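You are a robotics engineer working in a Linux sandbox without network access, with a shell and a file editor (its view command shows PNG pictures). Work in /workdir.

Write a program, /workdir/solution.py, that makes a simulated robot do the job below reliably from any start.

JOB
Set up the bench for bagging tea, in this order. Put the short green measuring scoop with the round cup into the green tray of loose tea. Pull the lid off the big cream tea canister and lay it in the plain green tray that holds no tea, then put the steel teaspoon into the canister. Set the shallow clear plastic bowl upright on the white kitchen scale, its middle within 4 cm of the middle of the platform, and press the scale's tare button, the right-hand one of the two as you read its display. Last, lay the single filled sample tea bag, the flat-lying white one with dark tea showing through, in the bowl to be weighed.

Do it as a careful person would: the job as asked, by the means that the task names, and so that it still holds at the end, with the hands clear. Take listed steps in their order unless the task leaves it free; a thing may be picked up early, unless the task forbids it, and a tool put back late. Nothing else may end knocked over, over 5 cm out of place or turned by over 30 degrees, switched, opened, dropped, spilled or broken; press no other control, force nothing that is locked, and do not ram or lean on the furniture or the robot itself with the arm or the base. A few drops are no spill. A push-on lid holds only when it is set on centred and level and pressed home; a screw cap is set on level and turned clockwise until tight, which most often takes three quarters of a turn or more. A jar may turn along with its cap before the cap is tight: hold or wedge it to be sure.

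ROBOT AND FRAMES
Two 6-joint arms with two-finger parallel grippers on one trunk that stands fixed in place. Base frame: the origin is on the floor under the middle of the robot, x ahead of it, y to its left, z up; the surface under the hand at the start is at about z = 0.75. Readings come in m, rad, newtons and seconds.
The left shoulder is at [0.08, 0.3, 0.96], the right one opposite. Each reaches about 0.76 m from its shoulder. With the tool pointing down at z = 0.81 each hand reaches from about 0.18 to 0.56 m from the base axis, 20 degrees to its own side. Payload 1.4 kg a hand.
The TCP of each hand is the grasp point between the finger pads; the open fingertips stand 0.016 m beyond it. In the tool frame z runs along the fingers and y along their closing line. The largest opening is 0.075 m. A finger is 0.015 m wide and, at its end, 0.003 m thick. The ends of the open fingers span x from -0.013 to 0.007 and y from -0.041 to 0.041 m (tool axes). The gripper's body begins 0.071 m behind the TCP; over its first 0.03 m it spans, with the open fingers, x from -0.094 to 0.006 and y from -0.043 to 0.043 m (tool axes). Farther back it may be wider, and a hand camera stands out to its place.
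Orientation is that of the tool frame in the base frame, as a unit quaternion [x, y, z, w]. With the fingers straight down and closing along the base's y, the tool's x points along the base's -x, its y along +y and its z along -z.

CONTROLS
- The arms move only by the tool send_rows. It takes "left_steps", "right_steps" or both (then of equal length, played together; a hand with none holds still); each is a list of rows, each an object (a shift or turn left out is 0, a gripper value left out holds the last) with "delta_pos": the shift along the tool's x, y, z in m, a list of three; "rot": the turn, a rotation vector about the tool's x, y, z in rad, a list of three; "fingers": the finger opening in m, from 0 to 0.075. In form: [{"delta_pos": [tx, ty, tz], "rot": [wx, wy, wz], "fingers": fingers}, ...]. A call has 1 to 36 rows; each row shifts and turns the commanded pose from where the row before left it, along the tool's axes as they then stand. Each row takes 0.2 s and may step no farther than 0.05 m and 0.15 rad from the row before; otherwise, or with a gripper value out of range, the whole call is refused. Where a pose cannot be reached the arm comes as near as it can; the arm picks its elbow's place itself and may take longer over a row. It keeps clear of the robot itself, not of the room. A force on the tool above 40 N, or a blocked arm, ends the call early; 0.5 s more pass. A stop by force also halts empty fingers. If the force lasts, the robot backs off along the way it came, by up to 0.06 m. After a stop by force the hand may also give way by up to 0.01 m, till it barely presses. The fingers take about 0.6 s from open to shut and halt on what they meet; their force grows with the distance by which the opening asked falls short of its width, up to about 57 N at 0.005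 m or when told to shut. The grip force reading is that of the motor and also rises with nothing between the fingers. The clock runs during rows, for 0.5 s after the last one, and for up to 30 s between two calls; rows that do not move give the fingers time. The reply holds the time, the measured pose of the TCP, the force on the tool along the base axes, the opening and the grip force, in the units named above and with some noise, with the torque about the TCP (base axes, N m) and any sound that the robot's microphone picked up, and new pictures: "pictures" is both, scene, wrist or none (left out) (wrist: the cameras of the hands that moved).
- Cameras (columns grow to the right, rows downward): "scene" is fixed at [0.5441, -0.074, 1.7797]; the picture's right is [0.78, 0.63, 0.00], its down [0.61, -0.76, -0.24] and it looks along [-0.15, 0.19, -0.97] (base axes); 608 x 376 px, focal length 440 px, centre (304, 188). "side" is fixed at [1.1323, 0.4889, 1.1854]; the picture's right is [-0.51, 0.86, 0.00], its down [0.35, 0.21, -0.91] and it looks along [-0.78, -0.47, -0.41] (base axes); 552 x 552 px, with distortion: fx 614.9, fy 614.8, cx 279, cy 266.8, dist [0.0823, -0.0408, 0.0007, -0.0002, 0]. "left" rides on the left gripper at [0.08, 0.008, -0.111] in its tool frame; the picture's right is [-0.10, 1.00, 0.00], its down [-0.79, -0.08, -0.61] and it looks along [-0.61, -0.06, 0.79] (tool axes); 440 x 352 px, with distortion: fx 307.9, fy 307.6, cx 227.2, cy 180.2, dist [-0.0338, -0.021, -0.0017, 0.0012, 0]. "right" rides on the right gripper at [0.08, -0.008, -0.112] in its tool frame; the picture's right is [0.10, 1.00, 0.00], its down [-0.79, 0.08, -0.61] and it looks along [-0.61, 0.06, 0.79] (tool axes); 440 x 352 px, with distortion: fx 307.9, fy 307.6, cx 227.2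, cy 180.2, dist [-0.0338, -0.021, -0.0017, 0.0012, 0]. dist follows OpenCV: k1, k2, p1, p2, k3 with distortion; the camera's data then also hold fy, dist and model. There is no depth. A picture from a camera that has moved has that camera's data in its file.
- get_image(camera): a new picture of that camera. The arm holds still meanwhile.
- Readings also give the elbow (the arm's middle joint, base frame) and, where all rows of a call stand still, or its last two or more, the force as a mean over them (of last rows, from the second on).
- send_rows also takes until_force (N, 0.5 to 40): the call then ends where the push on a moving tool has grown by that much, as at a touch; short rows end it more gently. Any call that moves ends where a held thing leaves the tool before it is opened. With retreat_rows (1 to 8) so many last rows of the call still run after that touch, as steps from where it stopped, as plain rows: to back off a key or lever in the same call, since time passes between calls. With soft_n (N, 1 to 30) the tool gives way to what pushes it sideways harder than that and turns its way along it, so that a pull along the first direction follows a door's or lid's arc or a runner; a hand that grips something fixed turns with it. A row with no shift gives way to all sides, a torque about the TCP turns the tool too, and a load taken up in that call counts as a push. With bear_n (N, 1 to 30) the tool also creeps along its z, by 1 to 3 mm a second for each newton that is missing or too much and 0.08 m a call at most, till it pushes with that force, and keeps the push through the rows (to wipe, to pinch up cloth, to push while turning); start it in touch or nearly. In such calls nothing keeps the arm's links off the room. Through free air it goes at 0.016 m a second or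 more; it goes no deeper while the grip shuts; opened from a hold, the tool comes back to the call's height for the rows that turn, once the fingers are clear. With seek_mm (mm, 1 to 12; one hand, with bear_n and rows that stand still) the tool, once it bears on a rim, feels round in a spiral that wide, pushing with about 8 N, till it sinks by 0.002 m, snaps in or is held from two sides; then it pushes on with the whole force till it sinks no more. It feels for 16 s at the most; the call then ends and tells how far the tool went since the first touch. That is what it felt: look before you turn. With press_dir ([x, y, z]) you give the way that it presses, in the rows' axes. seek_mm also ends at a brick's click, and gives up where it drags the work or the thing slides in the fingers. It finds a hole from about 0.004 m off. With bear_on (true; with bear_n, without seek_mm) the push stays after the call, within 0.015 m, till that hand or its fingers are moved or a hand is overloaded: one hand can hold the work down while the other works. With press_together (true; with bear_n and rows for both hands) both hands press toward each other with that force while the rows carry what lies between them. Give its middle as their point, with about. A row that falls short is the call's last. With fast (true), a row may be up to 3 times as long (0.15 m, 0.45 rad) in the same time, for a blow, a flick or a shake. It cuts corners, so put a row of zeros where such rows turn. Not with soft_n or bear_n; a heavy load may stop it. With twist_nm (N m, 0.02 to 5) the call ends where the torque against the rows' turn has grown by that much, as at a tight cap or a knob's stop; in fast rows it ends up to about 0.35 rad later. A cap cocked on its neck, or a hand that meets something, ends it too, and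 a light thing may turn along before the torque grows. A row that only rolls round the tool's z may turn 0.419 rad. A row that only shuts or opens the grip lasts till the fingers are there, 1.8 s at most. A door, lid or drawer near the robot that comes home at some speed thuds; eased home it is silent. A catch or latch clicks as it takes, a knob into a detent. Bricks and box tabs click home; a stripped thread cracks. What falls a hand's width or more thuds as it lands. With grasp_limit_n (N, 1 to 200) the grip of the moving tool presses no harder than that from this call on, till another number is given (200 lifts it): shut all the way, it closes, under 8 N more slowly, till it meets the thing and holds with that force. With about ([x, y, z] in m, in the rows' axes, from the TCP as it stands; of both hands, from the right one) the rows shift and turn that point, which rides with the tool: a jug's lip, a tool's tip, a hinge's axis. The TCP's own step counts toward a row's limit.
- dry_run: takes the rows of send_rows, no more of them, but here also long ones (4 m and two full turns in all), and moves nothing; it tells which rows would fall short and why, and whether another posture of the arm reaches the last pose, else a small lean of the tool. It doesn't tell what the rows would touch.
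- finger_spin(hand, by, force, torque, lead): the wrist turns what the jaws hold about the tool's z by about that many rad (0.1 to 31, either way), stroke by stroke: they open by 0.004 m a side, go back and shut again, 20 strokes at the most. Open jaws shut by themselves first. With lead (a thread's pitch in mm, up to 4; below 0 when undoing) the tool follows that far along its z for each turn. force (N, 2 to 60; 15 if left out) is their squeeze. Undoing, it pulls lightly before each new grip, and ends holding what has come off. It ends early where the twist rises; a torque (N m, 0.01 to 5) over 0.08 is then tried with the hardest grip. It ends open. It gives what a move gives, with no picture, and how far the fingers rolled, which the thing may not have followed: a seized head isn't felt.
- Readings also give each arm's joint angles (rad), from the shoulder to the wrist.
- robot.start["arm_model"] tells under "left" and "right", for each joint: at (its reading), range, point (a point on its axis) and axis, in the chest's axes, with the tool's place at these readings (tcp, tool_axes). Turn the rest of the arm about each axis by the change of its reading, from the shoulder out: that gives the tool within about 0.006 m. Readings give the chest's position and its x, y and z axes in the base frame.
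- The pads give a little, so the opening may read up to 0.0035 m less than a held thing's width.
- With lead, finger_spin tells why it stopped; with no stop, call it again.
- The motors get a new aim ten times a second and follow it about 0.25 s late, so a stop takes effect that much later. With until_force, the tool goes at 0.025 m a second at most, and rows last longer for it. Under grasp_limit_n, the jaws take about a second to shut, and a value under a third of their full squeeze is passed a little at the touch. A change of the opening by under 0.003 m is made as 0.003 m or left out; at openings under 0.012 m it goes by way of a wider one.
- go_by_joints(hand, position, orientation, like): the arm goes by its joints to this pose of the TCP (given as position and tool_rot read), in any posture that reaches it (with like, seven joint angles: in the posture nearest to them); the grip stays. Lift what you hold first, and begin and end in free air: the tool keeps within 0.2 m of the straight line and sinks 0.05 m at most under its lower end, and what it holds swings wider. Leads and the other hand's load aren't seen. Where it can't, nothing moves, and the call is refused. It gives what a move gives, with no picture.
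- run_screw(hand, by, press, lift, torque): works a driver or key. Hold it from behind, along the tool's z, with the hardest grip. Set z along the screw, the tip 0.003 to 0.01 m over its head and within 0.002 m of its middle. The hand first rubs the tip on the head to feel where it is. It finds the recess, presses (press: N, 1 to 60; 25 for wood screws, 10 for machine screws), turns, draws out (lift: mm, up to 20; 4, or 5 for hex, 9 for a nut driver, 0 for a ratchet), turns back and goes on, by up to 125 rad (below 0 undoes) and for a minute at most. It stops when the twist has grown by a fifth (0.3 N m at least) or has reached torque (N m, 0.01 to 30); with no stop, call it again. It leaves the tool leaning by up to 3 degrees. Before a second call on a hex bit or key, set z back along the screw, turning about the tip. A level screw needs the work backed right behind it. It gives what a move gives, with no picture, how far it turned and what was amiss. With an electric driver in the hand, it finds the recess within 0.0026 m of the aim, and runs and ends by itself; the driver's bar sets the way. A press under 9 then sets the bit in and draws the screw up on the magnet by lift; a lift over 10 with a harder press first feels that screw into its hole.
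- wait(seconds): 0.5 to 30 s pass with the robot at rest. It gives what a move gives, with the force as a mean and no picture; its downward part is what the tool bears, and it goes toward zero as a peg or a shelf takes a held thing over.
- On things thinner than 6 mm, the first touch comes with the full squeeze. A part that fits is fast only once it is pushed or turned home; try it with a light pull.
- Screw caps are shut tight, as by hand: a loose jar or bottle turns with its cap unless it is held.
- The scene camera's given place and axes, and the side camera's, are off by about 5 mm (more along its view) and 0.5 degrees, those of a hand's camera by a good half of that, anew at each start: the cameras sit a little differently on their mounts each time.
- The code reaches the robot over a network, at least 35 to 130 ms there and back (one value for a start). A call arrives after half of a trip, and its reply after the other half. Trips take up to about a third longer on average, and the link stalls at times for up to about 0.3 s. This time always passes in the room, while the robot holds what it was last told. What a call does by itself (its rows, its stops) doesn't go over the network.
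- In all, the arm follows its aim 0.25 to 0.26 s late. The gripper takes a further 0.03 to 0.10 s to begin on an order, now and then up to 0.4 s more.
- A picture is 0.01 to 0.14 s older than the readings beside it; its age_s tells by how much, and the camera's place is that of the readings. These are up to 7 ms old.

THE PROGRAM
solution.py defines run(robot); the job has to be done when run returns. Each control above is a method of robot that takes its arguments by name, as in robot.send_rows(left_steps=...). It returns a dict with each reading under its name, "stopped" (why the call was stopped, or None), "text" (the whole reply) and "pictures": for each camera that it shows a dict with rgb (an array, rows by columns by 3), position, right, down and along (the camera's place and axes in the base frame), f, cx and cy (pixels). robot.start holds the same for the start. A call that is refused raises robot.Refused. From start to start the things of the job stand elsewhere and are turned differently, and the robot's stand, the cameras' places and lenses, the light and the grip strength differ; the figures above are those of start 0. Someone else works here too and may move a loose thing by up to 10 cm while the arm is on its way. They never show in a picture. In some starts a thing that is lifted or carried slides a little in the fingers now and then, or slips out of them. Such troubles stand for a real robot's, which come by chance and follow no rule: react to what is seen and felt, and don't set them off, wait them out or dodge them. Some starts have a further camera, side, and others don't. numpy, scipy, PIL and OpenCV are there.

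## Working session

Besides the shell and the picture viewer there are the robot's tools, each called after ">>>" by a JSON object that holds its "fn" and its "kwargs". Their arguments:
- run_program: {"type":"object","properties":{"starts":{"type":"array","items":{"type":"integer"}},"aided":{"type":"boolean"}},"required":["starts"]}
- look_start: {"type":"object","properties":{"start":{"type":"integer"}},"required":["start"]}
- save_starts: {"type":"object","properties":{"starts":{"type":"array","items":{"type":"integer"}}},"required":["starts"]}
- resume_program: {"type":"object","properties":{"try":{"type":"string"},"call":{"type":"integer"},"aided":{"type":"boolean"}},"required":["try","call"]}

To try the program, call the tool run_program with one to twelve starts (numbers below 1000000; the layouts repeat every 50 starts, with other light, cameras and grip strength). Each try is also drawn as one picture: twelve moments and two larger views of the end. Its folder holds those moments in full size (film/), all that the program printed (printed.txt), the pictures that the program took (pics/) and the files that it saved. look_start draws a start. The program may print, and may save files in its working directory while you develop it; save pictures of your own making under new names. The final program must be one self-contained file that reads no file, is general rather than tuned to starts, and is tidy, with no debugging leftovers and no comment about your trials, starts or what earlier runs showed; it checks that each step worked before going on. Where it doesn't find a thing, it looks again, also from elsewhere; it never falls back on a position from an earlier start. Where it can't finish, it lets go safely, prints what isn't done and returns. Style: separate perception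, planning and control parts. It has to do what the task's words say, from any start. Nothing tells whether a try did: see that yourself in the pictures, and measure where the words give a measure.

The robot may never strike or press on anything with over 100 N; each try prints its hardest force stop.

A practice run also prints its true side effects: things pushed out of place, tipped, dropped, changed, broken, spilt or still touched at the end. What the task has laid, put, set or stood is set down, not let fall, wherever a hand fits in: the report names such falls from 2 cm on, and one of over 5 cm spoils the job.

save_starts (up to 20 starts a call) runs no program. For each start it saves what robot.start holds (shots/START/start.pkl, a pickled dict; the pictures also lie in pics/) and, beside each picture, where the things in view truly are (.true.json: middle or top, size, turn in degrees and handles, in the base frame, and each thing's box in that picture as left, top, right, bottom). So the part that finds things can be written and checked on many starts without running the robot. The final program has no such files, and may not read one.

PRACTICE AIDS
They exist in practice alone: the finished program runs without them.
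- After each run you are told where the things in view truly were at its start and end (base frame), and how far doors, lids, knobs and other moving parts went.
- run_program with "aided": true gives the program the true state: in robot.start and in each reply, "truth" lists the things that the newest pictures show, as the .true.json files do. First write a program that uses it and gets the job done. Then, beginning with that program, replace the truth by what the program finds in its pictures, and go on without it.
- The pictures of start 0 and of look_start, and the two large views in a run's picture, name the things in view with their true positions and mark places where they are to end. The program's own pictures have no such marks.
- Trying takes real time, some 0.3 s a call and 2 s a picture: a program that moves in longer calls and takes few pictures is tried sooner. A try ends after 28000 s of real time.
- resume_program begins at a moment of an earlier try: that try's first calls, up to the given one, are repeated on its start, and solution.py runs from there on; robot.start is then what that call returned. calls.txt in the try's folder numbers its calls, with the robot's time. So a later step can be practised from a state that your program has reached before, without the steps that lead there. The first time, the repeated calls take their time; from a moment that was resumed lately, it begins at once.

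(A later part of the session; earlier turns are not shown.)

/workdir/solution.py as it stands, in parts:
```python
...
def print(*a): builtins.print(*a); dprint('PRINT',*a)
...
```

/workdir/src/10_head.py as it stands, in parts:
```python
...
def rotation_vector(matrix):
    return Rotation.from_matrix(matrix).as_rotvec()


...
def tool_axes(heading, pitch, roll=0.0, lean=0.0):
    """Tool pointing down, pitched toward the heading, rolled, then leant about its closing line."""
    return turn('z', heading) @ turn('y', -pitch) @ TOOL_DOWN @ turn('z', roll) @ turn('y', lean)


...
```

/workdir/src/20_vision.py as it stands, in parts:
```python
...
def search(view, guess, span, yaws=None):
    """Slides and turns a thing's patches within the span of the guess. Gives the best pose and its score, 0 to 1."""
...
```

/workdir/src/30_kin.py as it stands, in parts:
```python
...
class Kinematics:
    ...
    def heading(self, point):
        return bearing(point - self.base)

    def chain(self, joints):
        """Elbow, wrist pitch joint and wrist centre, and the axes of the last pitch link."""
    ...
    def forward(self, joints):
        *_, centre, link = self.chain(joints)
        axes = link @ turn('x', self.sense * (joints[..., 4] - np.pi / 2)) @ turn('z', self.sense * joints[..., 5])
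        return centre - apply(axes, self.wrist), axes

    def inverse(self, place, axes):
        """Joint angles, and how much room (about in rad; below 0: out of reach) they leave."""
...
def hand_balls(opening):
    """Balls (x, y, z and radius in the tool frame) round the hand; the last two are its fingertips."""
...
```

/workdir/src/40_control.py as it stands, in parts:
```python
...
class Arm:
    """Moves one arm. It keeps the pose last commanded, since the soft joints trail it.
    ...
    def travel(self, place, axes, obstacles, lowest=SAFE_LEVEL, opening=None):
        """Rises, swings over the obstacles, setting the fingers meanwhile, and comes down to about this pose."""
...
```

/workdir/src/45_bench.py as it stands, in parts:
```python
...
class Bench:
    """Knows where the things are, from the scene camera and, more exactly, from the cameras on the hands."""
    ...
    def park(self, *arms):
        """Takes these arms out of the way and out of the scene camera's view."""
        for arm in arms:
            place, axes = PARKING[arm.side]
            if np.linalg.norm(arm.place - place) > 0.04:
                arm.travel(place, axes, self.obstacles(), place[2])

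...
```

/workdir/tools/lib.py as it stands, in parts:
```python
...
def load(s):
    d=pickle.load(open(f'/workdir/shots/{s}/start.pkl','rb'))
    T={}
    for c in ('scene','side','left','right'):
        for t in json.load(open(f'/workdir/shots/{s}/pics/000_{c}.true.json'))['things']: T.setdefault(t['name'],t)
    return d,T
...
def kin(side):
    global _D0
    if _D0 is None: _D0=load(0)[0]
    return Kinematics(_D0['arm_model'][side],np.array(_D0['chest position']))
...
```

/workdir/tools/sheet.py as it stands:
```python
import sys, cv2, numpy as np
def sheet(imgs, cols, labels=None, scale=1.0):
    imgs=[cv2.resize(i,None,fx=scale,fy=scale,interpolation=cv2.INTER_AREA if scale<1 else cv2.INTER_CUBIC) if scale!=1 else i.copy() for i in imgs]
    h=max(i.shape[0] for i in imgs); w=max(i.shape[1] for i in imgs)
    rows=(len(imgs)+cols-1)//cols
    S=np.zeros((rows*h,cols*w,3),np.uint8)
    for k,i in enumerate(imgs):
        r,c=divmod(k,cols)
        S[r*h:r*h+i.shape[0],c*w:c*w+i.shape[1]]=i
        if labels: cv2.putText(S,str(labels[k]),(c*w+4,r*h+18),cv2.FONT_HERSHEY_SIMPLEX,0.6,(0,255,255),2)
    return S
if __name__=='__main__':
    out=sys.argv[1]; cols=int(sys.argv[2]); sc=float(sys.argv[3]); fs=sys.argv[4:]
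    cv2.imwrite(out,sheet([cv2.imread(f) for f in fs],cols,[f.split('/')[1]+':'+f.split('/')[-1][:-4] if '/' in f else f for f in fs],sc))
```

View /workdir/runs/010_start3/film.png

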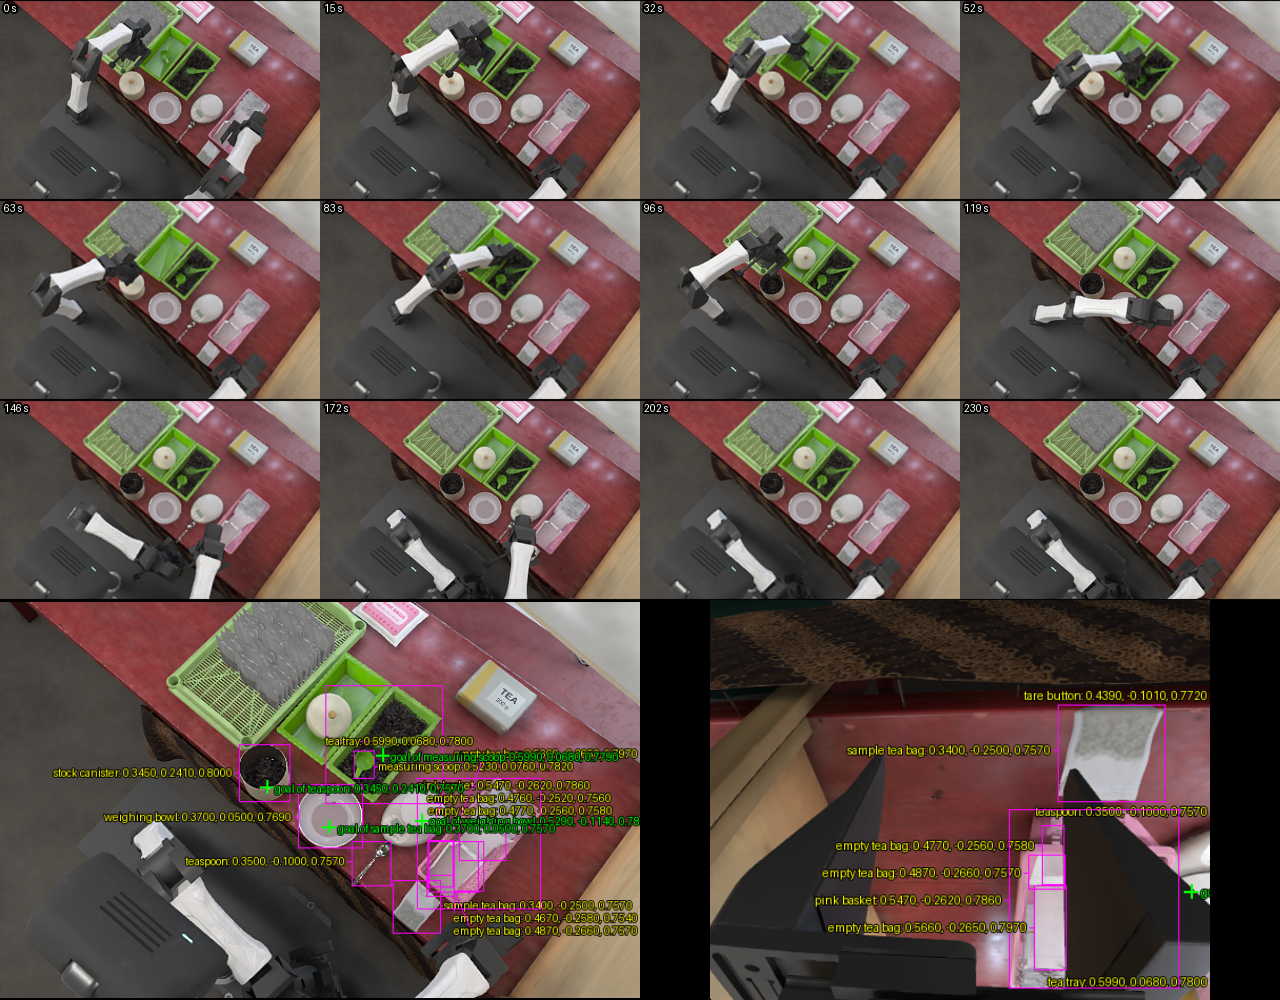

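```bash
cd /workdir && cat > dev/p1.py <<'EOF'
import numpy as np
from scipy.spatial.transform import Rotation
def run(robot):
    r=robot.start
    print('START',r['text'])
    R=Rotation.from_quat(r['left_tool_rot']).as_matrix()
    rows=[{'delta_pos':(np.array([0,0,-0.01])@R).tolist()}]*4
    d=robot.dry_run(left_steps=rows); print('DRY',{k:v for k,v in d.items() if k!='pictures'})
    r=robot.send_rows(left_steps=rows); print('SEND',r['text']); print(list(r))
    r=robot.send_rows(left_steps=[{'delta_pos':(np.array([0.01,0,0.0])@R).tolist()}]); print('SEND',r['text'])
    rows=[{'delta_pos':(np.array([0,0,0.04])@R).tolist()}]*6
    d=robot.dry_run(left_steps=rows); print('DRY',{k:v for k,v in d.items() if k!='pictures'})
    r=robot.send_rows(left_steps=rows); print('SEND',r['text'])
    r=robot.send_rows(left_steps=[{'delta_pos':[0,0,0]}]); print('SEND',r['text'])
EOF
cp dev/p1.py solution.py
```

```text
(no output)
```

>>> {"fn": "resume_program", "kwargs": {"try": "010_start3", "call": 98, "aided": true}}

```text
start 3: the program ran to its end; ended at 111 s after 6 calls; force stops 0; side effects: none; picture: runs/011_start3/film.png
truly, at the start (base frame, m): measuring scoop middle [0.585, 0.228, 0.767], turned -123.0 degrees; tea tray middle [0.602, 0.07, 0.78], turned -88.0 degrees; stock canister middle [0.345, 0.241, 0.8], turned 88.0 degrees; spare tray top [0.591, 0.236, 0.754], turned -87.0 degrees; teaspoon middle [0.35, -0.1, 0.757], turned 0.0 degrees; weighing bowl middle [0.37, 0.05, 0.769], turned -90.0 degrees; scale platform top [0.529, -0.114, 0.782], turned -90.0 degrees; tare button middle [0.439, -0.101, 0.772], slid to -0.0 (shut 0.0, open 0.002); sample tea bag middle [0.34, -0.25, 0.757], turned -90.0 degrees; lid middle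 [0.345, 0.241, 0.858], turned 88.0 degrees; filled tea bag middle [0.503, 0.373, 0.825], turned -89.0 degrees; empty tea bag middle [0.467, -0.258, 0.754]; empty tea bag middle [0.477, -0.256, 0.758]; empty tea bag middle [0.476, -0.252, 0.756]; empty tea bag middle [0.487, -0.266, 0.757]; empty tea bag middle [0.484, -0.262, 0.756]
truly, at the end (base frame, m): measuring scoop middle [0.523, 0.076, 0.782], turned -165.0 degrees; tea tray middle [0.599, 0.068, 0.78], turned -88.0 degrees; stock canister middle [0.345, 0.241, 0.8], turned 88.0 degrees; spare tray top [0.592, 0.223, 0.754], turned -88.0 degrees; teaspoon middle [0.35, -0.1, 0.757], turned 0.0 degrees; weighing bowl middle [0.37, 0.05, 0.769], turned -90.0 degrees; scale platform top [0.529, -0.114, 0.782], turned -90.0 degrees; tare button middle [0.439, -0.101, 0.772], slid to -0.0 (shut 0.0, open 0.002); sample tea bag middle [0.34, -0.25, 0.757], turned -90.0 degrees; power button middle [0.445, -0.081, 0.772], slid to -0.0 (shut 0.0, open 0.002); kitchen scale middle [0.506, -0.108, 0.766], turned -105.0 degrees; empty tea bag middle [0.476, -0.252, 0.756]; empty tea bag middle [0.467, -0.258, 0.754]; empty tea bag middle [0.477, -0.256, 0.758]; empty tea bag middle [0.476, -0.263, 0.755]; empty tea bag middle [0.484, -0.262, 0.756]
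truly, parts that move: tare button slides from 0 (shut) to 2 (open) mm: -0 at the start, -0 to -0 on the way, -0 at the end; power button slides from 0 (shut) to 2 (open) mm: -0 at the start, -0 to -0 on the way, -0 at the end
56], 'corners': [[0.528, -0.287, 0.757], [0.524, -0.212, 0.757], [0.42, -0.217, 0.756], [0.424, -0.292, 0.756]], 'top_z': 0.758}, {'name': 'empty tea bag', 'centre': [0.477, -0.256, 0.758], 'corners': [[0.526, -0.295, 0.759], [0.527, -0.22, 0.759], [0.423, -0.218, 0.757], [0.423, -0.293, 0.758]], 'top_z': 0.76}, {'name': 'empty tea bag', 'centre': [0.476, -0.263, 0.755], 'corners': [[0.529, -0.229, 0.755], [0.425, -0.221, 0.755], [0.419, -0.295, 0.755], [0.523, -0.304, 0.755]], 'top_z': 0.756}, {'name': 'empty tea bag', 'centre': [0.484, -0.262, 0.756], 'corners': [[0.535, -0.227, 0.756], [0.431, -0.223, 0.756], [0.429, -0.298, 0.756], [0.533, -0.302, 0.756]], 'top_z': 0.757}]}
SEND clock: 109.7
left_position: [0.3161, -0.1241, 1.0284]
left_tool_rot: [0.04, 0.959, -0.031, 0.278]
left_contact_force: [-0.9, 2.5, -0.6]
left_moment: [-0.05, 0.02, -0.01]
left_opening: 0.0262
left_gripper_force: 0.0
left_joint angles: [1.11, 0.846, 0.0, 0.44, 1.504, 2.026, 0.944]
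left_elbow: [0.1569, 0.1049, 1.135]
left hand out of reach, approached as far as the arm can: row 6 (row 6: joint 4 at its end (1 is at the shoulder); short by 0.029 m and 0.0 rad)
right_position: [0.2393, -0.3397, 0.9999]
right_tool_rot: [0.087, 0.995, -0.005, 0.042]
right_contact_force: [-0.3, -0.4, 1.1]
right_moment: [0.04, 0.06, 0.02]
right_opening: 0.075
right_gripper_force: 0.0
right_joint angles: [-0.211, -0.243, 0.0, 1.948, 1.353, 1.569, -0.035]
right_elbow: [0.018, -0.2911, 1.2162]
left joints allow a turn about the tool's z of: [0.0, -1.047]
chest position: [-0.0, -0.0, 0.96]
chest axes: [[1.0, 0.0, 0.0], [0.0, 1.0, 0.0], [0.0, 0.0, 1.0]]
SEND clock: 110.5
left_position: [0.316, -0.1242, 1.0284]
left_tool_rot: [0.04, 0.959, -0.031, 0.278]
left_contact_force: [-1.1, 2.0, 0.2]
left_mean force: [-0.85, 3.08, -0.42]
left_moment: [-0.06, 0.01, -0.03]
left_opening: 0.0262
left_gripper_force: 0.0
left_joint angles: [1.11, 0.846, 0.0, 0.44, 1.504, 2.026, 0.944]
left_elbow: [0.1569, 0.1049, 1.135]
right_position: [0.2393, -0.3397, 0.9999]
right_tool_rot: [0.087, 0.995, -0.005, 0.042]
right_contact_force: [-0.2, -1.2, -0.1]
right_mean force: [0.93, 0.3, 0.21]
right_moment: [-0.02, 0.03, 0.01]
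right_opening: 0.075
right_gripper_force: 0.1
right_joint angles: [-0.211, -0.243, 0.0, 1.948, 1.353, 1.569, -0.035]
right_elbow: [0.018, -0.2911, 1.2162]
left joints allow a turn about the tool's z of: [0.0, -1.047]
chest position: [-0.0, -0.0, 0.96]
chest axes: [[1.0, 0.0, 0.0], [0.0, 1.0, 0.0], [0.0, 0.0, 1.0]]
```

```bash
cd /workdir && grep -v "^right_\|^chest\|_moment" runs/011_start3/printed.txt | sed "s/'truth'.*//" | cut -c1-600 | head -60; python3 - <<'EOF'
import pickle
d=pickle.load(open('/workdir/shots/0/start.pkl','rb'))
print(d['arm_model']['left']['range'])
print(d['arm_model']['right']['range'])
EOF
```

```text
START clock: 106.2
left_position: [0.3058, -0.1228, 0.8187]
left_tool_rot: [0.044, 0.961, -0.026, 0.272]
left_contact_force: [-1.0, 0.8, 0.9]
left_mean force: [-0.25, 0.44, 1.84]
left_opening: 0.0262
left_gripper_force: 0.1
left_joint angles: [1.127, 0.759, 0.0, 1.45, 0.602, 2.026, 0.958]
left_elbow: [0.1471, 0.118, 1.1509]
left joints allow a turn about the tool's z of: [3.142, -1.047]
DRY {'stopped': None, 'text': "left hand would fall short: row 1, 2, 3, 4 (row 1: the arm would meet the robot's body; short by 0.01 m and 0.0 rad; no clear posture reaches the last pose from here; it does with the tool turned by [-0.14, 0.192, -0.105] rad about the base axes)", 'left hand would fall short': "row 1, 2, 3, 4 (row 1: the arm would meet the robot's body; short by 0.01 m and 0.0 rad; no clear posture reaches the last pose from here; it does with the tool turned by [-0.14, 0.192, -0.105] rad about the base axes)", 
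SEND clock: 107.1
left_position: [0.3058, -0.1228, 0.8187]
left_tool_rot: [0.044, 0.961, -0.026, 0.272]
left_contact_force: [-0.1, 1.2, 1.0]
left_opening: 0.0262
left_gripper_force: 0.0
left_joint angles: [1.127, 0.759, 0.0, 1.45, 0.602, 2.026, 0.958]
left_elbow: [0.1471, 0.118, 1.1509]
left hand out of reach, approached as far as the arm can: row 1 (row 1: the arm would meet the robot's body; short by 0.01 m and 0.0 rad)
left joints allow a turn about the tool's z of: [3.142, -1.047]
SEND clock: 107.8
left_position: [0.3126, -0.1197, 0.8132]
left_tool_rot: [0.044, 0.961, -0.02, 0.273]
left_contact_force: [-3.4, 6.1, 0.3]
left_opening: 0.0262
left_gripper_force: 0.0
left_joint angles: [1.114, 0.775, 0.0, 1.445, 0.595, 2.026, 0.944]
left_elbow: [0.15, 0.1159, 1.1493]
left joints allow a turn about the tool's z of: [3.142, -1.047]
DRY {'stopped': None, 'text': 'left hand would fall short: row 6 (row 6: joint 4 at its end (1 is at the shoulder); short by 0.025 m and 0.0 rad; no clear posture reaches the last pose from here; it does with the tool turned by [-0.227, 0.017, -0.14] rad about the base axes)', 'left hand would fall short': 'row 6 (row 6: joint 4 at its end (1 is at the shoulder); short by 0.025 m and 0.0 rad; no clear posture reaches the last pose from here; it does with the tool turned by [-0.227, 0.017, -0.14] rad about the base axes)', 
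SEND clock: 109.7
left_position: [0.3161, -0.1241, 1.0284]
left_tool_rot: [0.04, 0.959, -0.031, 0.278]
left_contact_force: [-0.9, 2.5, -0.6]
left_opening: 0.0262
left_gripper_force: 0.0
left_joint angles: [1.11, 0.846, 0.0, 0.44, 1.504, 2.026, 0.944]
left_elbow: [0.1569, 0.1049, 1.135]
left hand out of reach, approached as far as the arm can: row 6 (row 6: joint 4 at its end (1 is at the shoulder); short by 0.029 m and 0.0 rad)
left joints allow a turn about the tool's z of: [0.0, -1.047]
SEND clock: 110.5
left_position: [0.316, -0.1242, 1.0284]
left_tool_rot: [0.04, 0.959, -0.031, 0.278]
left_contact_force: [-1.1, 2.0, 0.2]
left_mean force: [-0.85, 3.08, -0.42]
left_opening: 0.0262
left_gripper_force: 0.0
left_joint angles: [1.11, 0.846, 0.0, 0.44, 1.504, 2.026, 0.944]
left_elbow: [0.1569, 0.1049, 1.135]
left joints allow a turn about the tool's z of: [0.0, -1.047]
[[-2.58309, 3.01942], [-1.53589, 2.05949], [0.0, 0.0], [0.03491, 3.05433], [-1.53589, 1.53589], [0.03491, 3.10669], [-2.05949, 2.05949]]
[[-2.58309, 3.01942], [-1.53589, 2.05949], [0.0, 0.0], [0.03491, 3.05433], [-1.53589, 1.53589], [0.03491, 3.10669], [-2.05949, 2.05949]]
```

```bash
cd /workdir && cat > dev/p2.py <<'EOF'

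import pickle
def run(robot):
    arms=[Arm(robot,'left'),Arm(robot,'right')]
    bench=Bench(robot,arms); bench.park(*arms)
    rng=np.random.default_rng(1); out=[]
    for arm,sg,N in ((arms[0],1,420),(arms[1],-1,120)):
        k=arm.kinematics
        arm.travel(np.array([0.42,0.15*sg,0.95]),tool_axes(-0.4*sg,0.2),[])
        n=0
        while n<N:
            y=sg*rng.uniform(-0.25,0.2); z=rng.uniform(0.76,1.0)
            p1=np.array([0.46,y,z]); h=k.heading(np.array([0.3,y,z]))
            A=tool_axes(h+rng.uniform(-0.6,0.6),rng.uniform(-0.3,0.8),rng.uniform(-1.8,1.8),rng.uniform(-0.3,0.3))
            xs=np.linspace(0.46,0.1,19)
            P=np.c_[xs,np.full(19,y),np.full(19,z)]
            room=k.inverse(P,np.tile(A,(19,1,1)))[1]
            if room[:12].min()<0.03: continue
            j0,j1=k.inverse(arm.aim_place,arm.aim_axes)[0],k.inverse(p1,A)[0]
            pl,ax=k.forward(np.linspace(j0,j1,9)[1:]); pl[-1]=p1; ax[-1]=A
            rows=[]; cp,cA=arm.aim_place,arm.aim_axes
            for p,a in list(zip(pl,ax))+[(p,A) for p in P[1:]]:
                rows.append({'delta_pos':((p-cp)@cA).tolist(),'rot':rotation_vector(cA.T@a).tolist()}); cp,cA=p,a
            n+=1
            d=robot.dry_run(**{arm.side+'_steps':rows})
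            out.append((arm.side,P,A,d['text']))
        bench.park(arm)
    pickle.dump(out,open('body.pkl','wb'))
EOF
cat src/10_head.py src/20_vision.py src/30_kin.py src/35_plan.py src/40_control.py src/45_bench.py dev/p2.py > solution.py; python3 -m py_compile solution.py
```

```text
(no output)
```

>>> {"fn": "run_program", "kwargs": {"starts": [0]}}

```text
start 0: the program ran to its end; ended at 79 s after 550 calls; force stops 0; side effects: none; picture: runs/012_start0/film.png
truly, at the start (base frame, m): measuring scoop middle [0.635, 0.278, 0.767], turned -123.0 degrees; tea tray middle [0.652, 0.12, 0.78], turned -88.0 degrees; stock canister middle [0.402, 0.269, 0.8], turned 165.0 degrees; spare tray top [0.641, 0.286, 0.754], turned -87.0 degrees; teaspoon middle [0.367, -0.069, 0.757], turned 89.0 degrees; weighing bowl middle [0.42, 0.1, 0.769], turned -90.0 degrees; scale platform top [0.579, -0.064, 0.782], turned -90.0 degrees; tare button middle [0.489, -0.051, 0.772], slid to -0.0 (shut 0.0, open 0.002); sample tea bag middle [0.39, -0.2, 0.757], turned -90.0 degrees; lid middle [0.402, 0.269, 0.858], turned 165.0 degrees; empty tea bag middle [0.517, -0.208, 0.754]; empty tea bag middle [0.527, -0.206, 0.758]; empty tea bag middle [0.526, -0.202, 0.756]; empty tea bag middle [0.537, -0.216, 0.757]; pink basket middle [0.597, -0.212, 0.786], turned -91.0 degrees; empty tea bag middle [0.616, -0.215, 0.797]
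truly, at the end (base frame, m): measuring scoop middle [0.635, 0.278, 0.767], turned -123.0 degrees; tea tray middle [0.652, 0.12, 0.78], turned -88.0 degrees; stock canister middle [0.402, 0.269, 0.8], turned 165.0 degrees; spare tray top [0.641, 0.286, 0.754], turned -87.0 degrees; teaspoon middle [0.367, -0.069, 0.757], turned 89.0 degrees; weighing bowl middle [0.42, 0.1, 0.769], turned -90.0 degrees; scale platform top [0.579, -0.064, 0.782], turned -90.0 degrees; tare button middle [0.489, -0.051, 0.772], slid to -0.0 (shut 0.0, open 0.002); sample tea bag middle [0.39, -0.2, 0.757], turned -90.0 degrees; lid middle [0.402, 0.269, 0.858], turned 165.0 degrees; filled tea bag middle [0.56, 0.5, 0.825], turned -89.0 degrees; filled tea bag middle [0.553, 0.423, 0.825], turned -89.0 degrees; empty tea bag middle [0.517, -0.208, 0.754]; empty tea bag middle [0.527, -0.206, 0.758]; empty tea bag middle [0.526, -0.202, 0.756]; filled tea bag middle [0.567, 0.574, 0.826], turned -89.0 degrees
truly, parts that move: tare button slides from 0 (shut) to 2 (open) mm: -0 at the start, -0 to -0 on the way, -0 at the end; power button slides from 0 (shut) to 2 (open) mm: -0 at the start, -0 to -0 on the way, -0 at the end
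```

```bash
cd /workdir && cat > tools/t_body.py <<'EOF'
from lib import *
import re, collections
D=pickle.load(open('/workdir/runs/012_start0/body.pkl','rb'))
why=collections.Counter(); B=[]
for side,P,A,t in D:
    m=re.search(r'row (\d+): ([^;]*); short by ([\d.]+) m',t)
    why[(side,m.group(2) if m else t[:40], m and int(m.group(1))<=8)]+=1
    if m and 'body' in m.group(2) and int(m.group(1))>8:
        p=P[int(m.group(1))-8]+[float(m.group(3)),0,0]; k=kin(side); q=k.inverse(p,A)[0]
        B.append((side,p,A,q,*k.chain(q)))
for w in why.most_common(): print(w)
pickle.dump(B,open('/workdir/dev/body_b.pkl','wb'))
for b in sorted(B,key=lambda b:b[3][0])[::12]: print(b[0],'tcp',b[1],'q',b[3],'elb',b[4],'pj',b[5],'wc',b[6])
EOF
cd tools && python3 t_body.py
```

```text
(('left', "the arm would meet the robot's body", False), 299)
(('left', 'every row is in reach', None), 106)
(('right', "the arm would meet the robot's body", False), 81)
(('right', 'every row is in reach', None), 32)
(('left', 'joint 6 at its end (1 is at the shoulder)', False), 13)
(('right', 'joint 6 at its end (1 is at the shoulder)', False), 7)
(('left', 'joint 4 at its end (1 is at the shoulder)', False), 1)
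(('left', 'joint 3 at its end (1 is at the shoulder)', False), 1)
left tcp [0.298 0.198 0.779] q [ 0.045  0.213  2.744 -0.262  1.165  0.676] elb [0.136 0.297 1.218] pj [0.24  0.292 0.988] wc [0.272 0.29  0.922]
left tcp [0.258 0.176 0.789] q [ 0.429  0.039  2.674  0.066  1.31  -0.287] elb [0.088 0.287 1.224] pj [0.23  0.222 1.026] wc [0.254 0.211 0.957]
left tcp [0.285 0.129 0.766] q [0.53  0.277 2.529 0.03  1.594 1.038] elb [0.14  0.253 1.214] pj [0.258 0.184 1.002] wc [0.277 0.173 0.932]
left tcp [0.214 0.116 0.831] q [ 0.587 -0.172  2.705  0.262  1.408  1.268] elb [0.039 0.314 1.22 ] pj [0.197 0.209 1.053] wc [0.218 0.195 0.984]
left tcp [0.207 0.12  0.859] q [ 0.69  -0.474  2.785  0.361  1.564  1.524] elb [-0.017  0.364  1.195] pj [0.153 0.223 1.074] wc [0.179 0.202 1.008]
right tcp [ 0.233 -0.147  0.82 ] q [ 0.737 -0.266  2.809  0.033  1.642  0.211] elb [ 0.023 -0.333  1.215] pj [ 0.162 -0.207  1.046] wc [ 0.192 -0.18   0.984]
left tcp [0.298 0.057 0.767] q [0.789 0.45  2.206 0.224 1.766 0.944] elb [0.155 0.204 1.198] pj [0.273 0.086 1.009] wc [0.287 0.072 0.938]
left tcp [0.273 0.033 0.765] q [ 0.839  0.405  2.358 -0.09   1.514  0.237] elb [0.143 0.208 1.203] pj [0.241 0.099 0.997] wc [0.263 0.074 0.931]
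left tcp [0.214 0.01  0.855] q [ 0.879 -0.042  2.65  -0.068  1.433  1.69 ] elb [0.066 0.293 1.224] pj [0.178 0.157 1.044] wc [0.205 0.125 0.983]
right tcp [ 0.195 -0.098  0.792] q [0.91  0.271 2.335 0.484 1.606 0.567] elb [ 0.116 -0.228  1.214] pj [ 0.224 -0.089  1.034] wc [ 0.227 -0.086  0.96 ]
left tcp [0.251 0.032 0.81 ] q [ 0.928  0.157  2.492 -0.106  1.524  0.005] elb [0.097 0.251 1.221] pj [0.198 0.116 1.033] wc [0.223 0.083 0.972]
left tcp [0.208 0.11  0.838] q [0.961 0.244 2.156 0.781 1.662 0.055] elb [0.108 0.231 1.216] pj [0.228 0.059 1.076] wc [0.226 0.062 1.002]
left tcp [0.172 0.188 0.921] q [ 0.983 -1.053  2.69   0.985  2.009  1.452] elb [-0.056  0.474  1.091] pj [0.082 0.267 1.135] wc [0.102 0.237 1.07 ]
left tcp [0.148 0.181 0.882] q [ 1.012 -0.125  2.368  1.001  1.628 -0.042] elb [0.053 0.311 1.222] pj [0.175 0.117 1.116] wc [0.171 0.123 1.043]
right tcp [ 0.23  -0.03   0.837] q [ 1.022 -0.007  2.555  0.142  1.849  1.754] elb [ 0.07  -0.285  1.224] pj [ 0.167 -0.125  1.055] wc [ 0.184 -0.098  0.988]
left tcp [0.205 0.06  0.873] q [ 1.044  0.12   2.12   0.752  1.456 -0.569] elb [0.086 0.255 1.222] pj [0.201 0.057 1.117] wc [0.207 0.048 1.044]
left tcp [0.128 0.2   0.895] q [ 1.061 -0.228  2.402  1.144  1.462 -0.706] elb [0.041 0.335 1.217] pj [0.156 0.129 1.128] wc [0.15  0.14  1.055]
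left tcp [ 0.254 -0.02   0.815] q [ 1.075  0.247  2.419 -0.172  1.483 -0.854] elb [0.1   0.226 1.216] pj [0.179 0.08  1.026] wc [0.2   0.041 0.967]
left tcp [ 0.319 -0.144  0.768] q [ 1.103  0.754  1.985 -0.381  1.999  1.227] elb [0.151 0.121 1.153] pj [ 0.219 -0.014  0.951] wc [ 0.242 -0.061  0.898]
left tcp [ 0.228 -0.099  0.802] q [ 1.114  0.525  1.972  0.112  1.341 -0.293] elb [0.127 0.163 1.188] pj [ 0.213 -0.012  1.029] wc [ 0.23  -0.046  0.965]
left tcp [0.192 0.172 0.89 ] q [ 1.136 -0.089  2.343  0.927  2.012  0.134] elb [0.059 0.303 1.223] pj [0.154 0.097 1.115] wc [0.153 0.099 1.041]
left tcp [ 0.278 -0.164  0.794] q [ 1.157  0.732  1.674  0.227  1.401 -1.243] elb [0.139 0.12  1.157] pj [ 0.223 -0.071  1.015] wc [ 0.238 -0.104  0.95 ]
left tcp [ 0.282 -0.127  0.762] q [ 1.176  0.733  1.859 -0.     1.601 -0.955] elb [0.136 0.118 1.156] pj [ 0.205 -0.047  0.979] wc [ 0.219 -0.083  0.916]
left tcp [ 0.215 -0.095  0.84 ] q [ 1.193  0.5    1.777  0.467  1.545 -0.058] elb [0.114 0.164 1.192] pj [ 0.197 -0.046  1.078] wc [ 0.208 -0.072  1.01 ]
right tcp [0.225 0.104 0.842] q [ 1.219  0.389  2.021  0.15   1.477 -0.796] elb [ 0.102 -0.187  1.204] pj [0.173 0.008 1.062] wc [0.187 0.046 1.   ]
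left tcp [0.278 0.093 0.828] q [ 1.235  0.32   2.471  0.052  2.321 -0.855] elb [0.094 0.203 1.211] pj [0.14  0.07  1.001] wc [0.148 0.049 0.931]
right tcp [ 0.12  -0.154  0.894] q [ 1.266 -0.922  2.729  0.984  1.899  1.838] elb [ 0.003 -0.482  1.12 ] pj [ 0.079 -0.241  1.121] wc [ 0.086 -0.217  1.051]
left tcp [ 0.294 -0.2    0.808] q [ 1.299  0.913  1.368  0.352  1.899 -1.134] elb [0.121 0.08  1.122] pj [ 0.182 -0.137  1.008] wc [ 0.191 -0.172  0.943]
right tcp [ 0.185 -0.068  0.857] q [ 1.366 -0.268  2.729  0.15   2.266  1.201] elb [ 0.05  -0.349  1.215] pj [ 0.091 -0.152  1.062] wc [ 0.098 -0.116  0.998]
right tcp [0.228 0.095 0.88 ] q [ 1.426  0.326  2.166 -0.024  2.024 -1.156] elb [ 0.075 -0.197  1.21 ] pj [ 0.103 -0.003  1.052] wc [0.11  0.043 0.994]
left tcp [ 0.117 -0.023  0.944] q [ 1.663  0.181  1.846  0.94   1.957 -0.626] elb [0.054 0.233 1.22 ] pj [ 0.031 -0.013  1.166] wc [ 0.03  -0.025  1.093]
right tcp [ 0.145 -0.182  0.917] q [ 1.723 -0.839  2.683  1.155  2.462  1.522] elb [ 0.087 -0.474  1.136] pj [ 0.049 -0.225  1.128] wc [ 0.047 -0.215  1.055]
```

```bash
cd /workdir && cat > tools/t_body2.py <<'EOF'
from lib import *
from scipy.optimize import least_squares
B=pickle.load(open('/workdir/dev/body_b.pkl','rb'))
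balls=hand_balls(0.075)
def pts(b):
    side,p,A,q,elb,pj,wc,link=b
    arm=np.stack([wc+0.065*link[:,0],pj,0.7*pj+0.3*elb,wc,wc-0.065*link[:,0]])
    return np.r_[arm,p+balls[:,:3]@A.T]
P=np.array([pts(b) for b in B])
def dist(P,x0,z0):
    d=np.stack([P[...,0]-x0,P[...,2]-z0],-1)
    return np.linalg.norm(np.maximum(d,0),axis=-1)+np.minimum(d.max(-1),0)
def res(v):
    x0,z0=v[:2]; r=np.r_[v[2:7],balls[:,3]]
    return (dist(P,x0,z0)-r).min(1)
s=least_squares(res,[0.18,0.93,0.04,0.045,0.035,0.04,0.02],loss='soft_l1',f_scale=0.005)
print(s.x, np.percentile(res(s.x),[0,2,10,50,90,98,100]))
r=np.r_[s.x[2:7],balls[:,3]]; which=(dist(P,*s.x[:2])-r).argmin(1)
import collections; print(collections.Counter(which))
def res2(v): return (dist(P,*v)-np.r_[0.04,0.045,0.035,-1,-1,balls[:,3]]).min(1)
s2=least_squares(res2,[0.18,0.93],loss='soft_l1',f_scale=0.005); print(s2.x, np.percentile(res2(s2.x),[0,2,10,50,90,98,100]))
e=res(s.x)
for i in np.argsort(e)[[0,1,2,3,4,5,-6,-5,-4,-3,-2,-1]]: print(e[i].round(3),which[i],P[i,which[i]],B[i][0],B[i][1],B[i][3])
im=np.full((600,1200,3),255,np.uint8)
for i in range(len(B)):
    p=P[i,which[i]]; c=(0,0,255) if which[i]<5 else (255,0,0)
    cv2.circle(im,(int(p[0]*1500),int(600-(p[2]-0.72)*1500)),2,c,-1)
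    cv2.circle(im,(int(850+p[1]*1000),int(600-p[0]*1500)),2,c,-1)
cv2.imwrite('/workdir/view/a.png',im)
EOF
cd tools && python3 t_body2.py
```

```text
[0.162 0.876 0.009 0.046 0.035 0.029 0.02 ] [-0.028 -0.023 -0.009  0.     0.012  0.063  0.092]
Counter({np.int64(5): 92, np.int64(35): 48, np.int64(23): 43, np.int64(36): 34, np.int64(24): 27, np.int64(33): 23, np.int64(20): 19, np.int64(22): 16, np.int64(19): 13, np.int64(21): 11, np.int64(34): 9, np.int64(0): 8, np.int64(25): 7, np.int64(10): 5, np.int64(31): 4, np.int64(27): 4, np.int64(29): 4, np.int64(32): 3, np.int64(9): 2, np.int64(8): 2, np.int64(28): 2, np.int64(30): 2, np.int64(18): 1, np.int64(26): 1})
[0.162 0.874] [-0.035 -0.028 -0.013  0.     0.013  0.065  0.094]
-0.028 5 [0.156 0.029 0.768] left [ 0.292 -0.024  0.779] [ 1.15   0.538  2.473 -0.735  2.19   0.499]
-0.026 5 [ 0.155 -0.068  0.872] left [ 0.274 -0.153  0.86 ] [ 1.138  0.459  2.036 -0.254  1.753  0.646]
-0.026 5 [0.142 0.056 0.873] right [0.212 0.179 0.836] [1.232 0.578 1.801 0.051 1.56  0.32 ]
-0.025 5 [ 0.116 -0.217  0.873] right [ 0.233 -0.147  0.82 ] [ 0.737 -0.266  2.809  0.033  1.642  0.211]
-0.025 5 [0.125 0.12  0.873] left [0.227 0.049 0.796] [1.037 0.24  2.366 0.195 1.759 0.354]
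-0.024 5 [0.077 0.111 0.874] left [0.191 0.1   0.783] [0.961 0.121 2.575 0.227 1.738 0.924]
0.073 35 [0.076 0.03  0.952] left [0.106 0.024 0.98 ] [ 1.722 -0.238  2.143  0.786  2.033 -0.328]
0.074 35 [ 0.124 -0.075  0.954] left [ 0.139 -0.096  0.986] [ 1.685  0.287  1.683  0.803  2.198 -0.825]
0.081 36 [0.097 0.068 0.96 ] left [0.112 0.041 0.987] [ 1.495 -0.467  2.246  0.974  1.992  2.024]
0.082 36 [ 0.138 -0.021  0.961] left [ 0.118 -0.055  0.973] [1.516 0.054 1.84  0.85  2.021 1.034]
0.083 5 [ 0.006 -0.031  0.981] right [0.129 0.047 0.982] [1.68  0.023 1.963 0.705 2.441 0.831]
0.092 36 [0.11  0.073 0.971] left [0.117 0.034 0.983] [ 1.407 -0.095  1.887  1.266  1.903  1.656]
```

View /workdir/view/a.png

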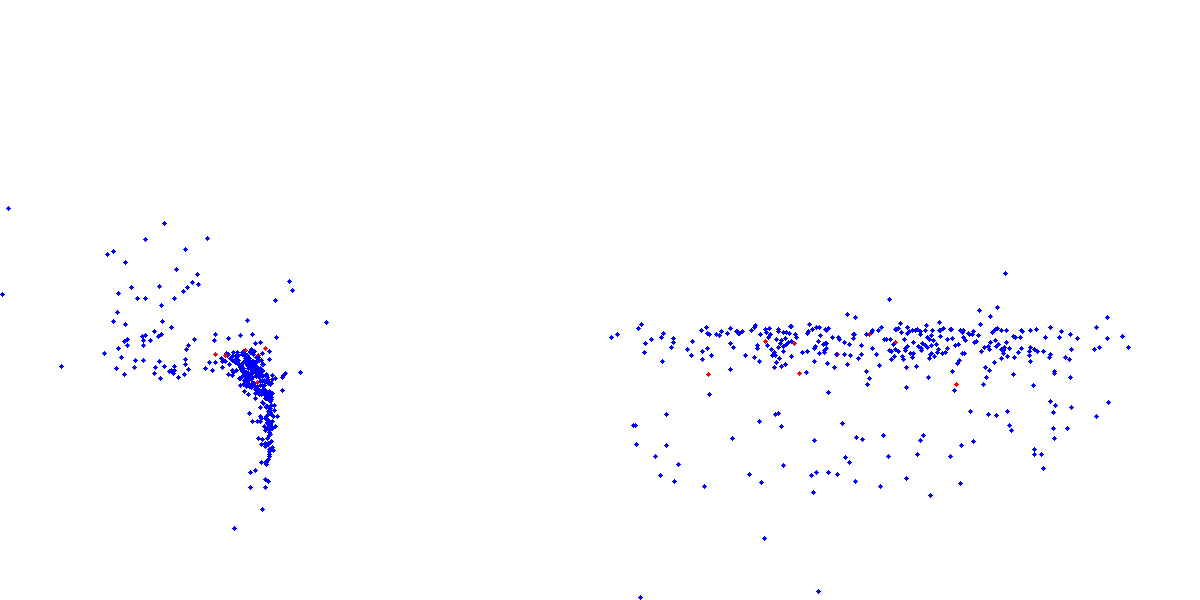

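```bash
cd /workdir && cat >> tools/t_body2.py <<'EOF'
print()
rad=np.r_[0.04,0.045,0.035,-1,-1,balls[:,3]]; rad[5]=0.005
def two(v): return (np.minimum(dist(P,*v[:2]),dist(P,*v[2:4]))-rad)
s=least_squares(lambda v:two(v).min(1),[0.165,0.877,0.1,0.96],loss='soft_l1',f_scale=0.005); e=two(s.x).min(1); which=two(s.x).argmin(1)
print(s.x,np.percentile(e,[0,2,10,50,90,98,100]))
for i in np.argsort(e)[-14:]: print(e[i].round(3),which[i],P[i,which[i]],B[i][0],B[i][1],B[i][3])
k=kin('left'); q=np.array([1.127, 0.759, 1.45, 0.602, 2.026, 0.958]); p,A=k.forward(q); b=('left',p,A,q,*k.chain(q))
P=pts(b)[None]; print(p,two(s.x).min(),two(s.x).argmin(),P[0,:5])
EOF
cd tools && python3 t_body2.py | sed -n '/^$/,$p'
```

```text
[0.168 0.863 0.074 0.934] [-0.042 -0.03  -0.011 -0.     0.008  0.043  0.062]
0.036 19 [0.112 0.165 0.948] left [0.149 0.184 0.928] [ 0.908 -0.432  2.354  1.095  1.549 -0.046]
0.039 20 [0.106 0.007 0.963] left [ 0.114 -0.039  0.967] [ 1.368 -0.179  2.148  0.62   1.734  1.355]
0.039 20 [0.113 0.212 0.953] left [0.144 0.177 0.955] [ 0.49  -0.988  2.545  1.12   1.397  1.174]
0.04 5 [0.093 0.22  0.975] left [0.225 0.183 0.925] [ 0.979 -0.485  2.472  0.781  2.111  0.384]
0.042 5 [ 0.006 -0.031  0.981] right [0.129 0.047 0.982] [1.68  0.023 1.963 0.705 2.441 0.831]
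0.042 20 [0.115 0.222 0.956] left [0.153 0.196 0.953] [ 0.736 -0.933  2.482  1.225  1.743  1.548]
0.044 5 [0.123 0.246 0.926] left [0.255 0.195 0.893] [ 0.582 -0.67   2.734  0.379  1.723  0.138]
0.044 19 [0.203 0.152 0.897] left [0.236 0.176 0.876] [ 0.499 -0.464  2.638  0.467  1.413 -0.041]
0.045 35 [ 0.105 -0.095  0.971] left [ 0.118 -0.055  0.973] [1.516 0.054 1.84  0.85  2.021 1.034]
0.046 5 [0.124 0.248 0.944] left [0.227 0.147 0.924] [ 1.057 -0.745  2.708  0.409  1.983 -0.09 ]
0.049 36 [0.11  0.073 0.971] left [0.117 0.034 0.983] [ 1.407 -0.095  1.887  1.266  1.903  1.656]
0.052 5 [0.085 0.229 0.99 ] left [0.209 0.161 0.953] [ 1.191 -0.578  2.449  0.819  2.196  0.3  ]
0.055 36 [0.132 0.201 0.93 ] left [0.172 0.196 0.941] [ 0.333 -0.653  2.45   1.259  1.457  1.753]
0.062 35 [0.218 0.155 0.905] left [0.238 0.191 0.908] [ 0.43  -0.472  2.494  0.685  1.394 -0.1  ]
[ 0.306 -0.123  0.819] 0.00729302406666603 5 [[ 0.23  -0.058  0.963]
 [ 0.247 -0.092  1.054]
 [ 0.217 -0.029  1.083]
 [ 0.257 -0.114  0.984]
 [ 0.283 -0.169  1.005]]
```

```bash
cd /workdir && for s in 1 2 4 6 7 8 9; do echo "== $s"; grep -A5 "hold spoon" runs/010_start$s/out.txt | cut -c1-200; done
```

```text
== 1
[110|115s] hold spoon left -0.57 [ 414 -103  765] pit19 lat1 roll-56 rm0.46
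[114|119s]    conf#25 l spoon q0.84 [429 -80 750] yaw73 err [  2 -13   0] -1 tw [ 0. -0.  0.]
[125|128s]     steps z/press/f 19/0/2 14/-1/1 9/-2/1 5/-2/2 5/1/4 5/5/4 5/9/5 4/13/7
[125|128s]   at spoon err [0 1 5] deg [ 0.2  0.  -0. ] lead [ 2  0 -8] f [-4.   6.8  3.4] open 26.3 0.1 T[427 -67 757] yaw74 tilt0 z[750 764]
[126|129s]   shut spoon err [0 0 5] deg [ 0.   0.1 -0. ] lead [ 1  1 -8] f [-4.3  6.4  2.6] open 0.0 37.1 T[427 -67 757] yaw74 tilt0 z[750 764]
[127|130s] PRINT Trouble: the fingers missed the spoon.
== 2
[100|106s] hold spoon left -0.29 [ 400 -100  765] pit19 lat24 roll49 rm0.53
[103|109s]    conf#23 l spoon q0.88 [451 -99 752] yaw-1 err [1 1 2] -1 tw [0.  0.1 0.2]
[113|117s]     steps z/press/f 14/0/3 10/0/1 5/0/3 2/0/3 2/4/2 2/8/6 2/12/6
[113|117s]   at spoon err [1 0 3] deg [ 0.4 -0.1 -0.4] lead [ -2   2 -11] f [-1.3 -0.1  2.6] open 26.4 0.1 T[ 450 -100  757] yaw0 tilt0 z[750 764]
[114|118s]   shut spoon err [ 2 -3  2] deg [-0.4 -0.3 -0.5] lead [ -3   5 -10] f [-1.8  2.1  2.5] open 7.2 52.7 T[ 449 -105  757] yaw-2 tilt4 z[749 765]
[117|122s]   lifted spoon err [0 0 0] deg [0. 0. 0.] lead [ 4 -4 10] f [-0.7  0.  -2.4] open 7.2 51.8 T[ 448 -106  789] yaw-2 tilt4 z[781 798]
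== 4
[103|110s] hold spoon left -0.29 [ 355 -167  765] pit15 lat26 roll59 rm0.45
[107|114s]    conf#21 l spoon q0.84 [ 410 -167  753] yaw2 err [ 10 -17   3] 2 tw [ 0.1  0.3 -0.5]
[116|122s]     steps z/press/f 12/0/2 11/3/3 11/6/4 10/10/6 10/13/7
[116|122s]   at spoon err [ 3 -2 12] deg [-0.4 -0.4 -0.3] lead [-3  6 -6] f [-0.2 -0.8  1.8] open 26.0 0.0 T[ 400 -150  757] yaw0 tilt0 z[750 764]
[117|123s]   shut spoon err [ 3 -3 12] deg [-0.6 -0.4 -0.1] lead [-3  6 -5] f [-2.8  4.2  2.4] open 6.1 53.9 T[ 400 -154  757] yaw0 tilt8 z[748 766]
[120|126s]   lifted spoon err [0 0 0] deg [0. 0. 0.] lead [ 3 -3 13] f [-3.6  5.4 -2. ] open 6.1 54.1 T[ 399 -153  789] yaw0 tilt8 z[780 798]
== 6
[111|125s] hold spoon right -0.45 [ 358 -165  765] pit3 lat-9 roll109 rm0.18
[114|130s]    conf#25 r spoon q0.67 [ 363 -132  750] yaw84 err [ -4 -16   0] 1 tw [0.1 0.  0.1]
[126|140s]     steps z/press/f 15/0/2 11/0/3 8/0/2 3/0/2 0/0/5 0/4/7 0/8/11 0/12/14
[126|140s]   at spoon err [0 0 0] deg [ 0.4 -0.1  0. ] lead [-2  0 -5] f [ 0.3 -1.2  5.7] open 26.3 0.1 T[ 367 -116  757] yaw83 tilt0 z[750 764]
[127|141s]   shut spoon err [-2  1  0] deg [0.6 0.2 0. ] lead [ 1  0 -5] f [-0.5 -1.5  3.7] open 8.3 55.2 T[ 366 -115  757] yaw82 tilt6 z[748 766]
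[130|144s]   lifted spoon err [0 0 0] deg [0. 0. 0.] lead [4 3 5] f [-0.1 -0.5 -2.3] open 8.1 54.7 T[ 365 -115  786] yaw82 tilt7 z[776 795]
== 7
[89|100s] hold spoon left -0.29 [ 348 -117  765] pit16 lat26 roll56 rm0.89
[92|103s]    conf#21 l spoon q0.83 [ 394 -119  755] yaw1 err [ -6 -19   5] 1 tw [ 0.2  0.4 -0.6]
[103|112s]     steps z/press/f 18/0/2 14/0/2 10/0/2 7/1/2 6/3/5 5/7/6 5/11/8
[103|112s]   at spoon err [0 0 6] deg [-0.3 -0.3  0. ] lead [-2  2 -9] f [-1.5  0.5  3.2] open 26.0 0.1 T[ 400 -100  757] yaw0 tilt0 z[750 764]
[104|114s]   shut spoon err [ 1 -2  6] deg [-0.7 -0.4  0.1] lead [-4  4 -9] f [-0.9  1.7  2.5] open 7.3 60.3 T[ 400 -102  757] yaw1 tilt2 z[750 765]
[107|117s]   lifted spoon err [0 0 0] deg [0. 0. 0.] lead [ 0 -5 12] f [ 0.6  1.2 -2.8] open 7.3 60.1 T[ 400 -103  786] yaw0 tilt2 z[779 794]
== 8
[107|123s] hold spoon right -0.11 [389 -83 765] pit3 lat-4 roll-48 rm0.95
[110|127s]    conf#25 r spoon q1.00 [ 384 -118  749] yaw-95 err [-6  3 -1] -1 tw [-0.1 -0.  -0.1]
[120|135s]     steps z/press/f 14/0/2 10/0/1 6/0/2 3/1/2 2/4/4 2/8/7 2/12/9
[120|135s]   at spoon err [0 0 3] deg [-0.4 -0.1 -0.1] lead [-3 -3 -8] f [0.8 1.3 3.4] open 26.2 0.0 T[ 390 -121  757] yaw-94 tilt0 z[750 764]
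[121|136s]   shut spoon err [-6 -1  3] deg [-0.8  1.  -0.2] lead [ 3 -2 -7] f [1.3 1.4 3.6] open 7.8 59.1 T[ 383 -121  758] yaw-94 tilt0 z[750 765]
[124|139s]   lifted spoon err [0 0 0] deg [0. 0. 0.] lead [3 2 6] f [-0.2  0.  -1.6] open 7.8 58.9 T[ 385 -120  788] yaw-94 tilt0 z[780 796]
== 9
[112|131s] hold spoon right -0.11 [401 -83 766] pit4 lat-3 roll-43 rm0.86
[115|134s]    conf#27 r spoon q0.83 [ 399 -114  751] yaw-101 err [ 8 13  1] 3 tw [-0.   0.  -0.1]
[125|143s]     steps z/press/f 16/0/2 12/0/2 8/0/2 4/0/1 0/0/2 0/4/3 0/7/6 0/11/8
[125|143s]   at spoon err [1 0 1] deg [ 0.6 -0.8 -0.1] lead [-3 -3 -8] f [2.6 2.5 3.5] open 26.2 0.3 T[ 391 -127  757] yaw-104 tilt0 z[750 764]
[126|144s]   shut spoon err [-2  0  0] deg [ 0.4 -0.  -0.2] lead [ 0 -2 -8] f [-0.1  0.1  3.2] open 8.2 56.6 T[ 388 -127  757] yaw-104 tilt0 z[750 764]
[129|147s]   lifted spoon err [0 0 0] deg [0. 0. 0.] lead [3 2 9] f [ 0.2 -0.2 -1.1] open 8.2 57.1 T[ 388 -127  786] yaw-104 tilt1 z[779 794]
```

```bash
cd /workdir && python3 tools/ls.py 010_start1 2 1.4 24 25 2>&1 | tail -3; cat tools/ls.py
```

```text
"""ls.py RUN cols scale idx,idx,a-b | tag..."""
from lib import *
run=glob.glob(f'/workdir/runs/{sys.argv[1]}*')[0]
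L=pickle.load(open(run+'/log.pkl','rb')); cols=int(sys.argv[2]); sc=float(sys.argv[3]); idx=[]
for w in sys.argv[4].split(','):
    if w[0].isdigit():
        a=w.split('-'); idx+=range(int(a[0]),min(int(a[-1])+1,len(L)))
    else: idx+=[i for i,l in enumerate(L) if w in l['tag']]
cv2.imwrite('/workdir/view/a.png',sheet([L[i]['pic']['rgb'][:,:,::-1].copy() for i in idx],cols,[f"{i} {L[i]['tag']}" for i in idx],sc))
```

```bash
cd /workdir && cat tools/fits.py; python3 tools/fits.py 2 1.4 010_start1:24,010_start1:25,010_start7:21,010_start9:27; grep -B4 "hold spoon" runs/010_start1/out.txt | cut -c1-200
```

```text
"""fits.py cols scale RUN:idx,idx RUN:idx.. : draws the logged fits"""
from lib import *
I=[]; lab=[]; s=float(sys.argv[2])
for arg in sys.argv[3:]:
    run,ws=arg.split(':'); L=runlog(run); idx=[]
    for w in ws.split(','):
        if w[0].isdigit():
            a=w.split('-'); idx+=range(int(a[0]),min(int(a[-1])+1,len(L)))
        else: idx+=[i for i,l in enumerate(L) if w in l['tag']]
    for i in idx:
        l=L[i]; v=replay(l); S=l.get('sights',[])
        if S and l['cam']!='scene': v=v.twisted(S[-1][7])
        I.append(draw(v,[Thing(x[0],x[5],x[6]) for x in S],s)); lab.append(f"{run[4:]}#{i} {l['tag']}")
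cv2.imwrite('/workdir/view/a.png',sheet(I,int(sys.argv[1]),lab,1))
[106|107s]    see#22 S open canister q0.14 FAIL [619 308 744] yaw-0 err [150  38  -6] 
[106|107s]    see#22 S spoon q0.99 [441 -76 750] yaw74 err [14 -9  0] 0
[108|110s]    see#23 l open canister q1.18 [470 271 747] yaw-0 err [ 1  1 -3]  tw [-0.  0. -0.]
[110|115s]    see#24 l spoon q1.08 [430 -66 749] yaw73 err [ 3  1 -1] -1 tw [-0.1 -0.1  0.1]
[110|115s] hold spoon left -0.57 [ 414 -103  765] pit19 lat1 roll-56 rm0.46Traceback (most recent call last):
  File "/workdir/tools/fits.py", line 5, in <module>
    run,ws=arg.split(':'); L=runlog(run); idx=[]
    ^^^^^^
ValueError: too many values to unpack (expected 2)
```

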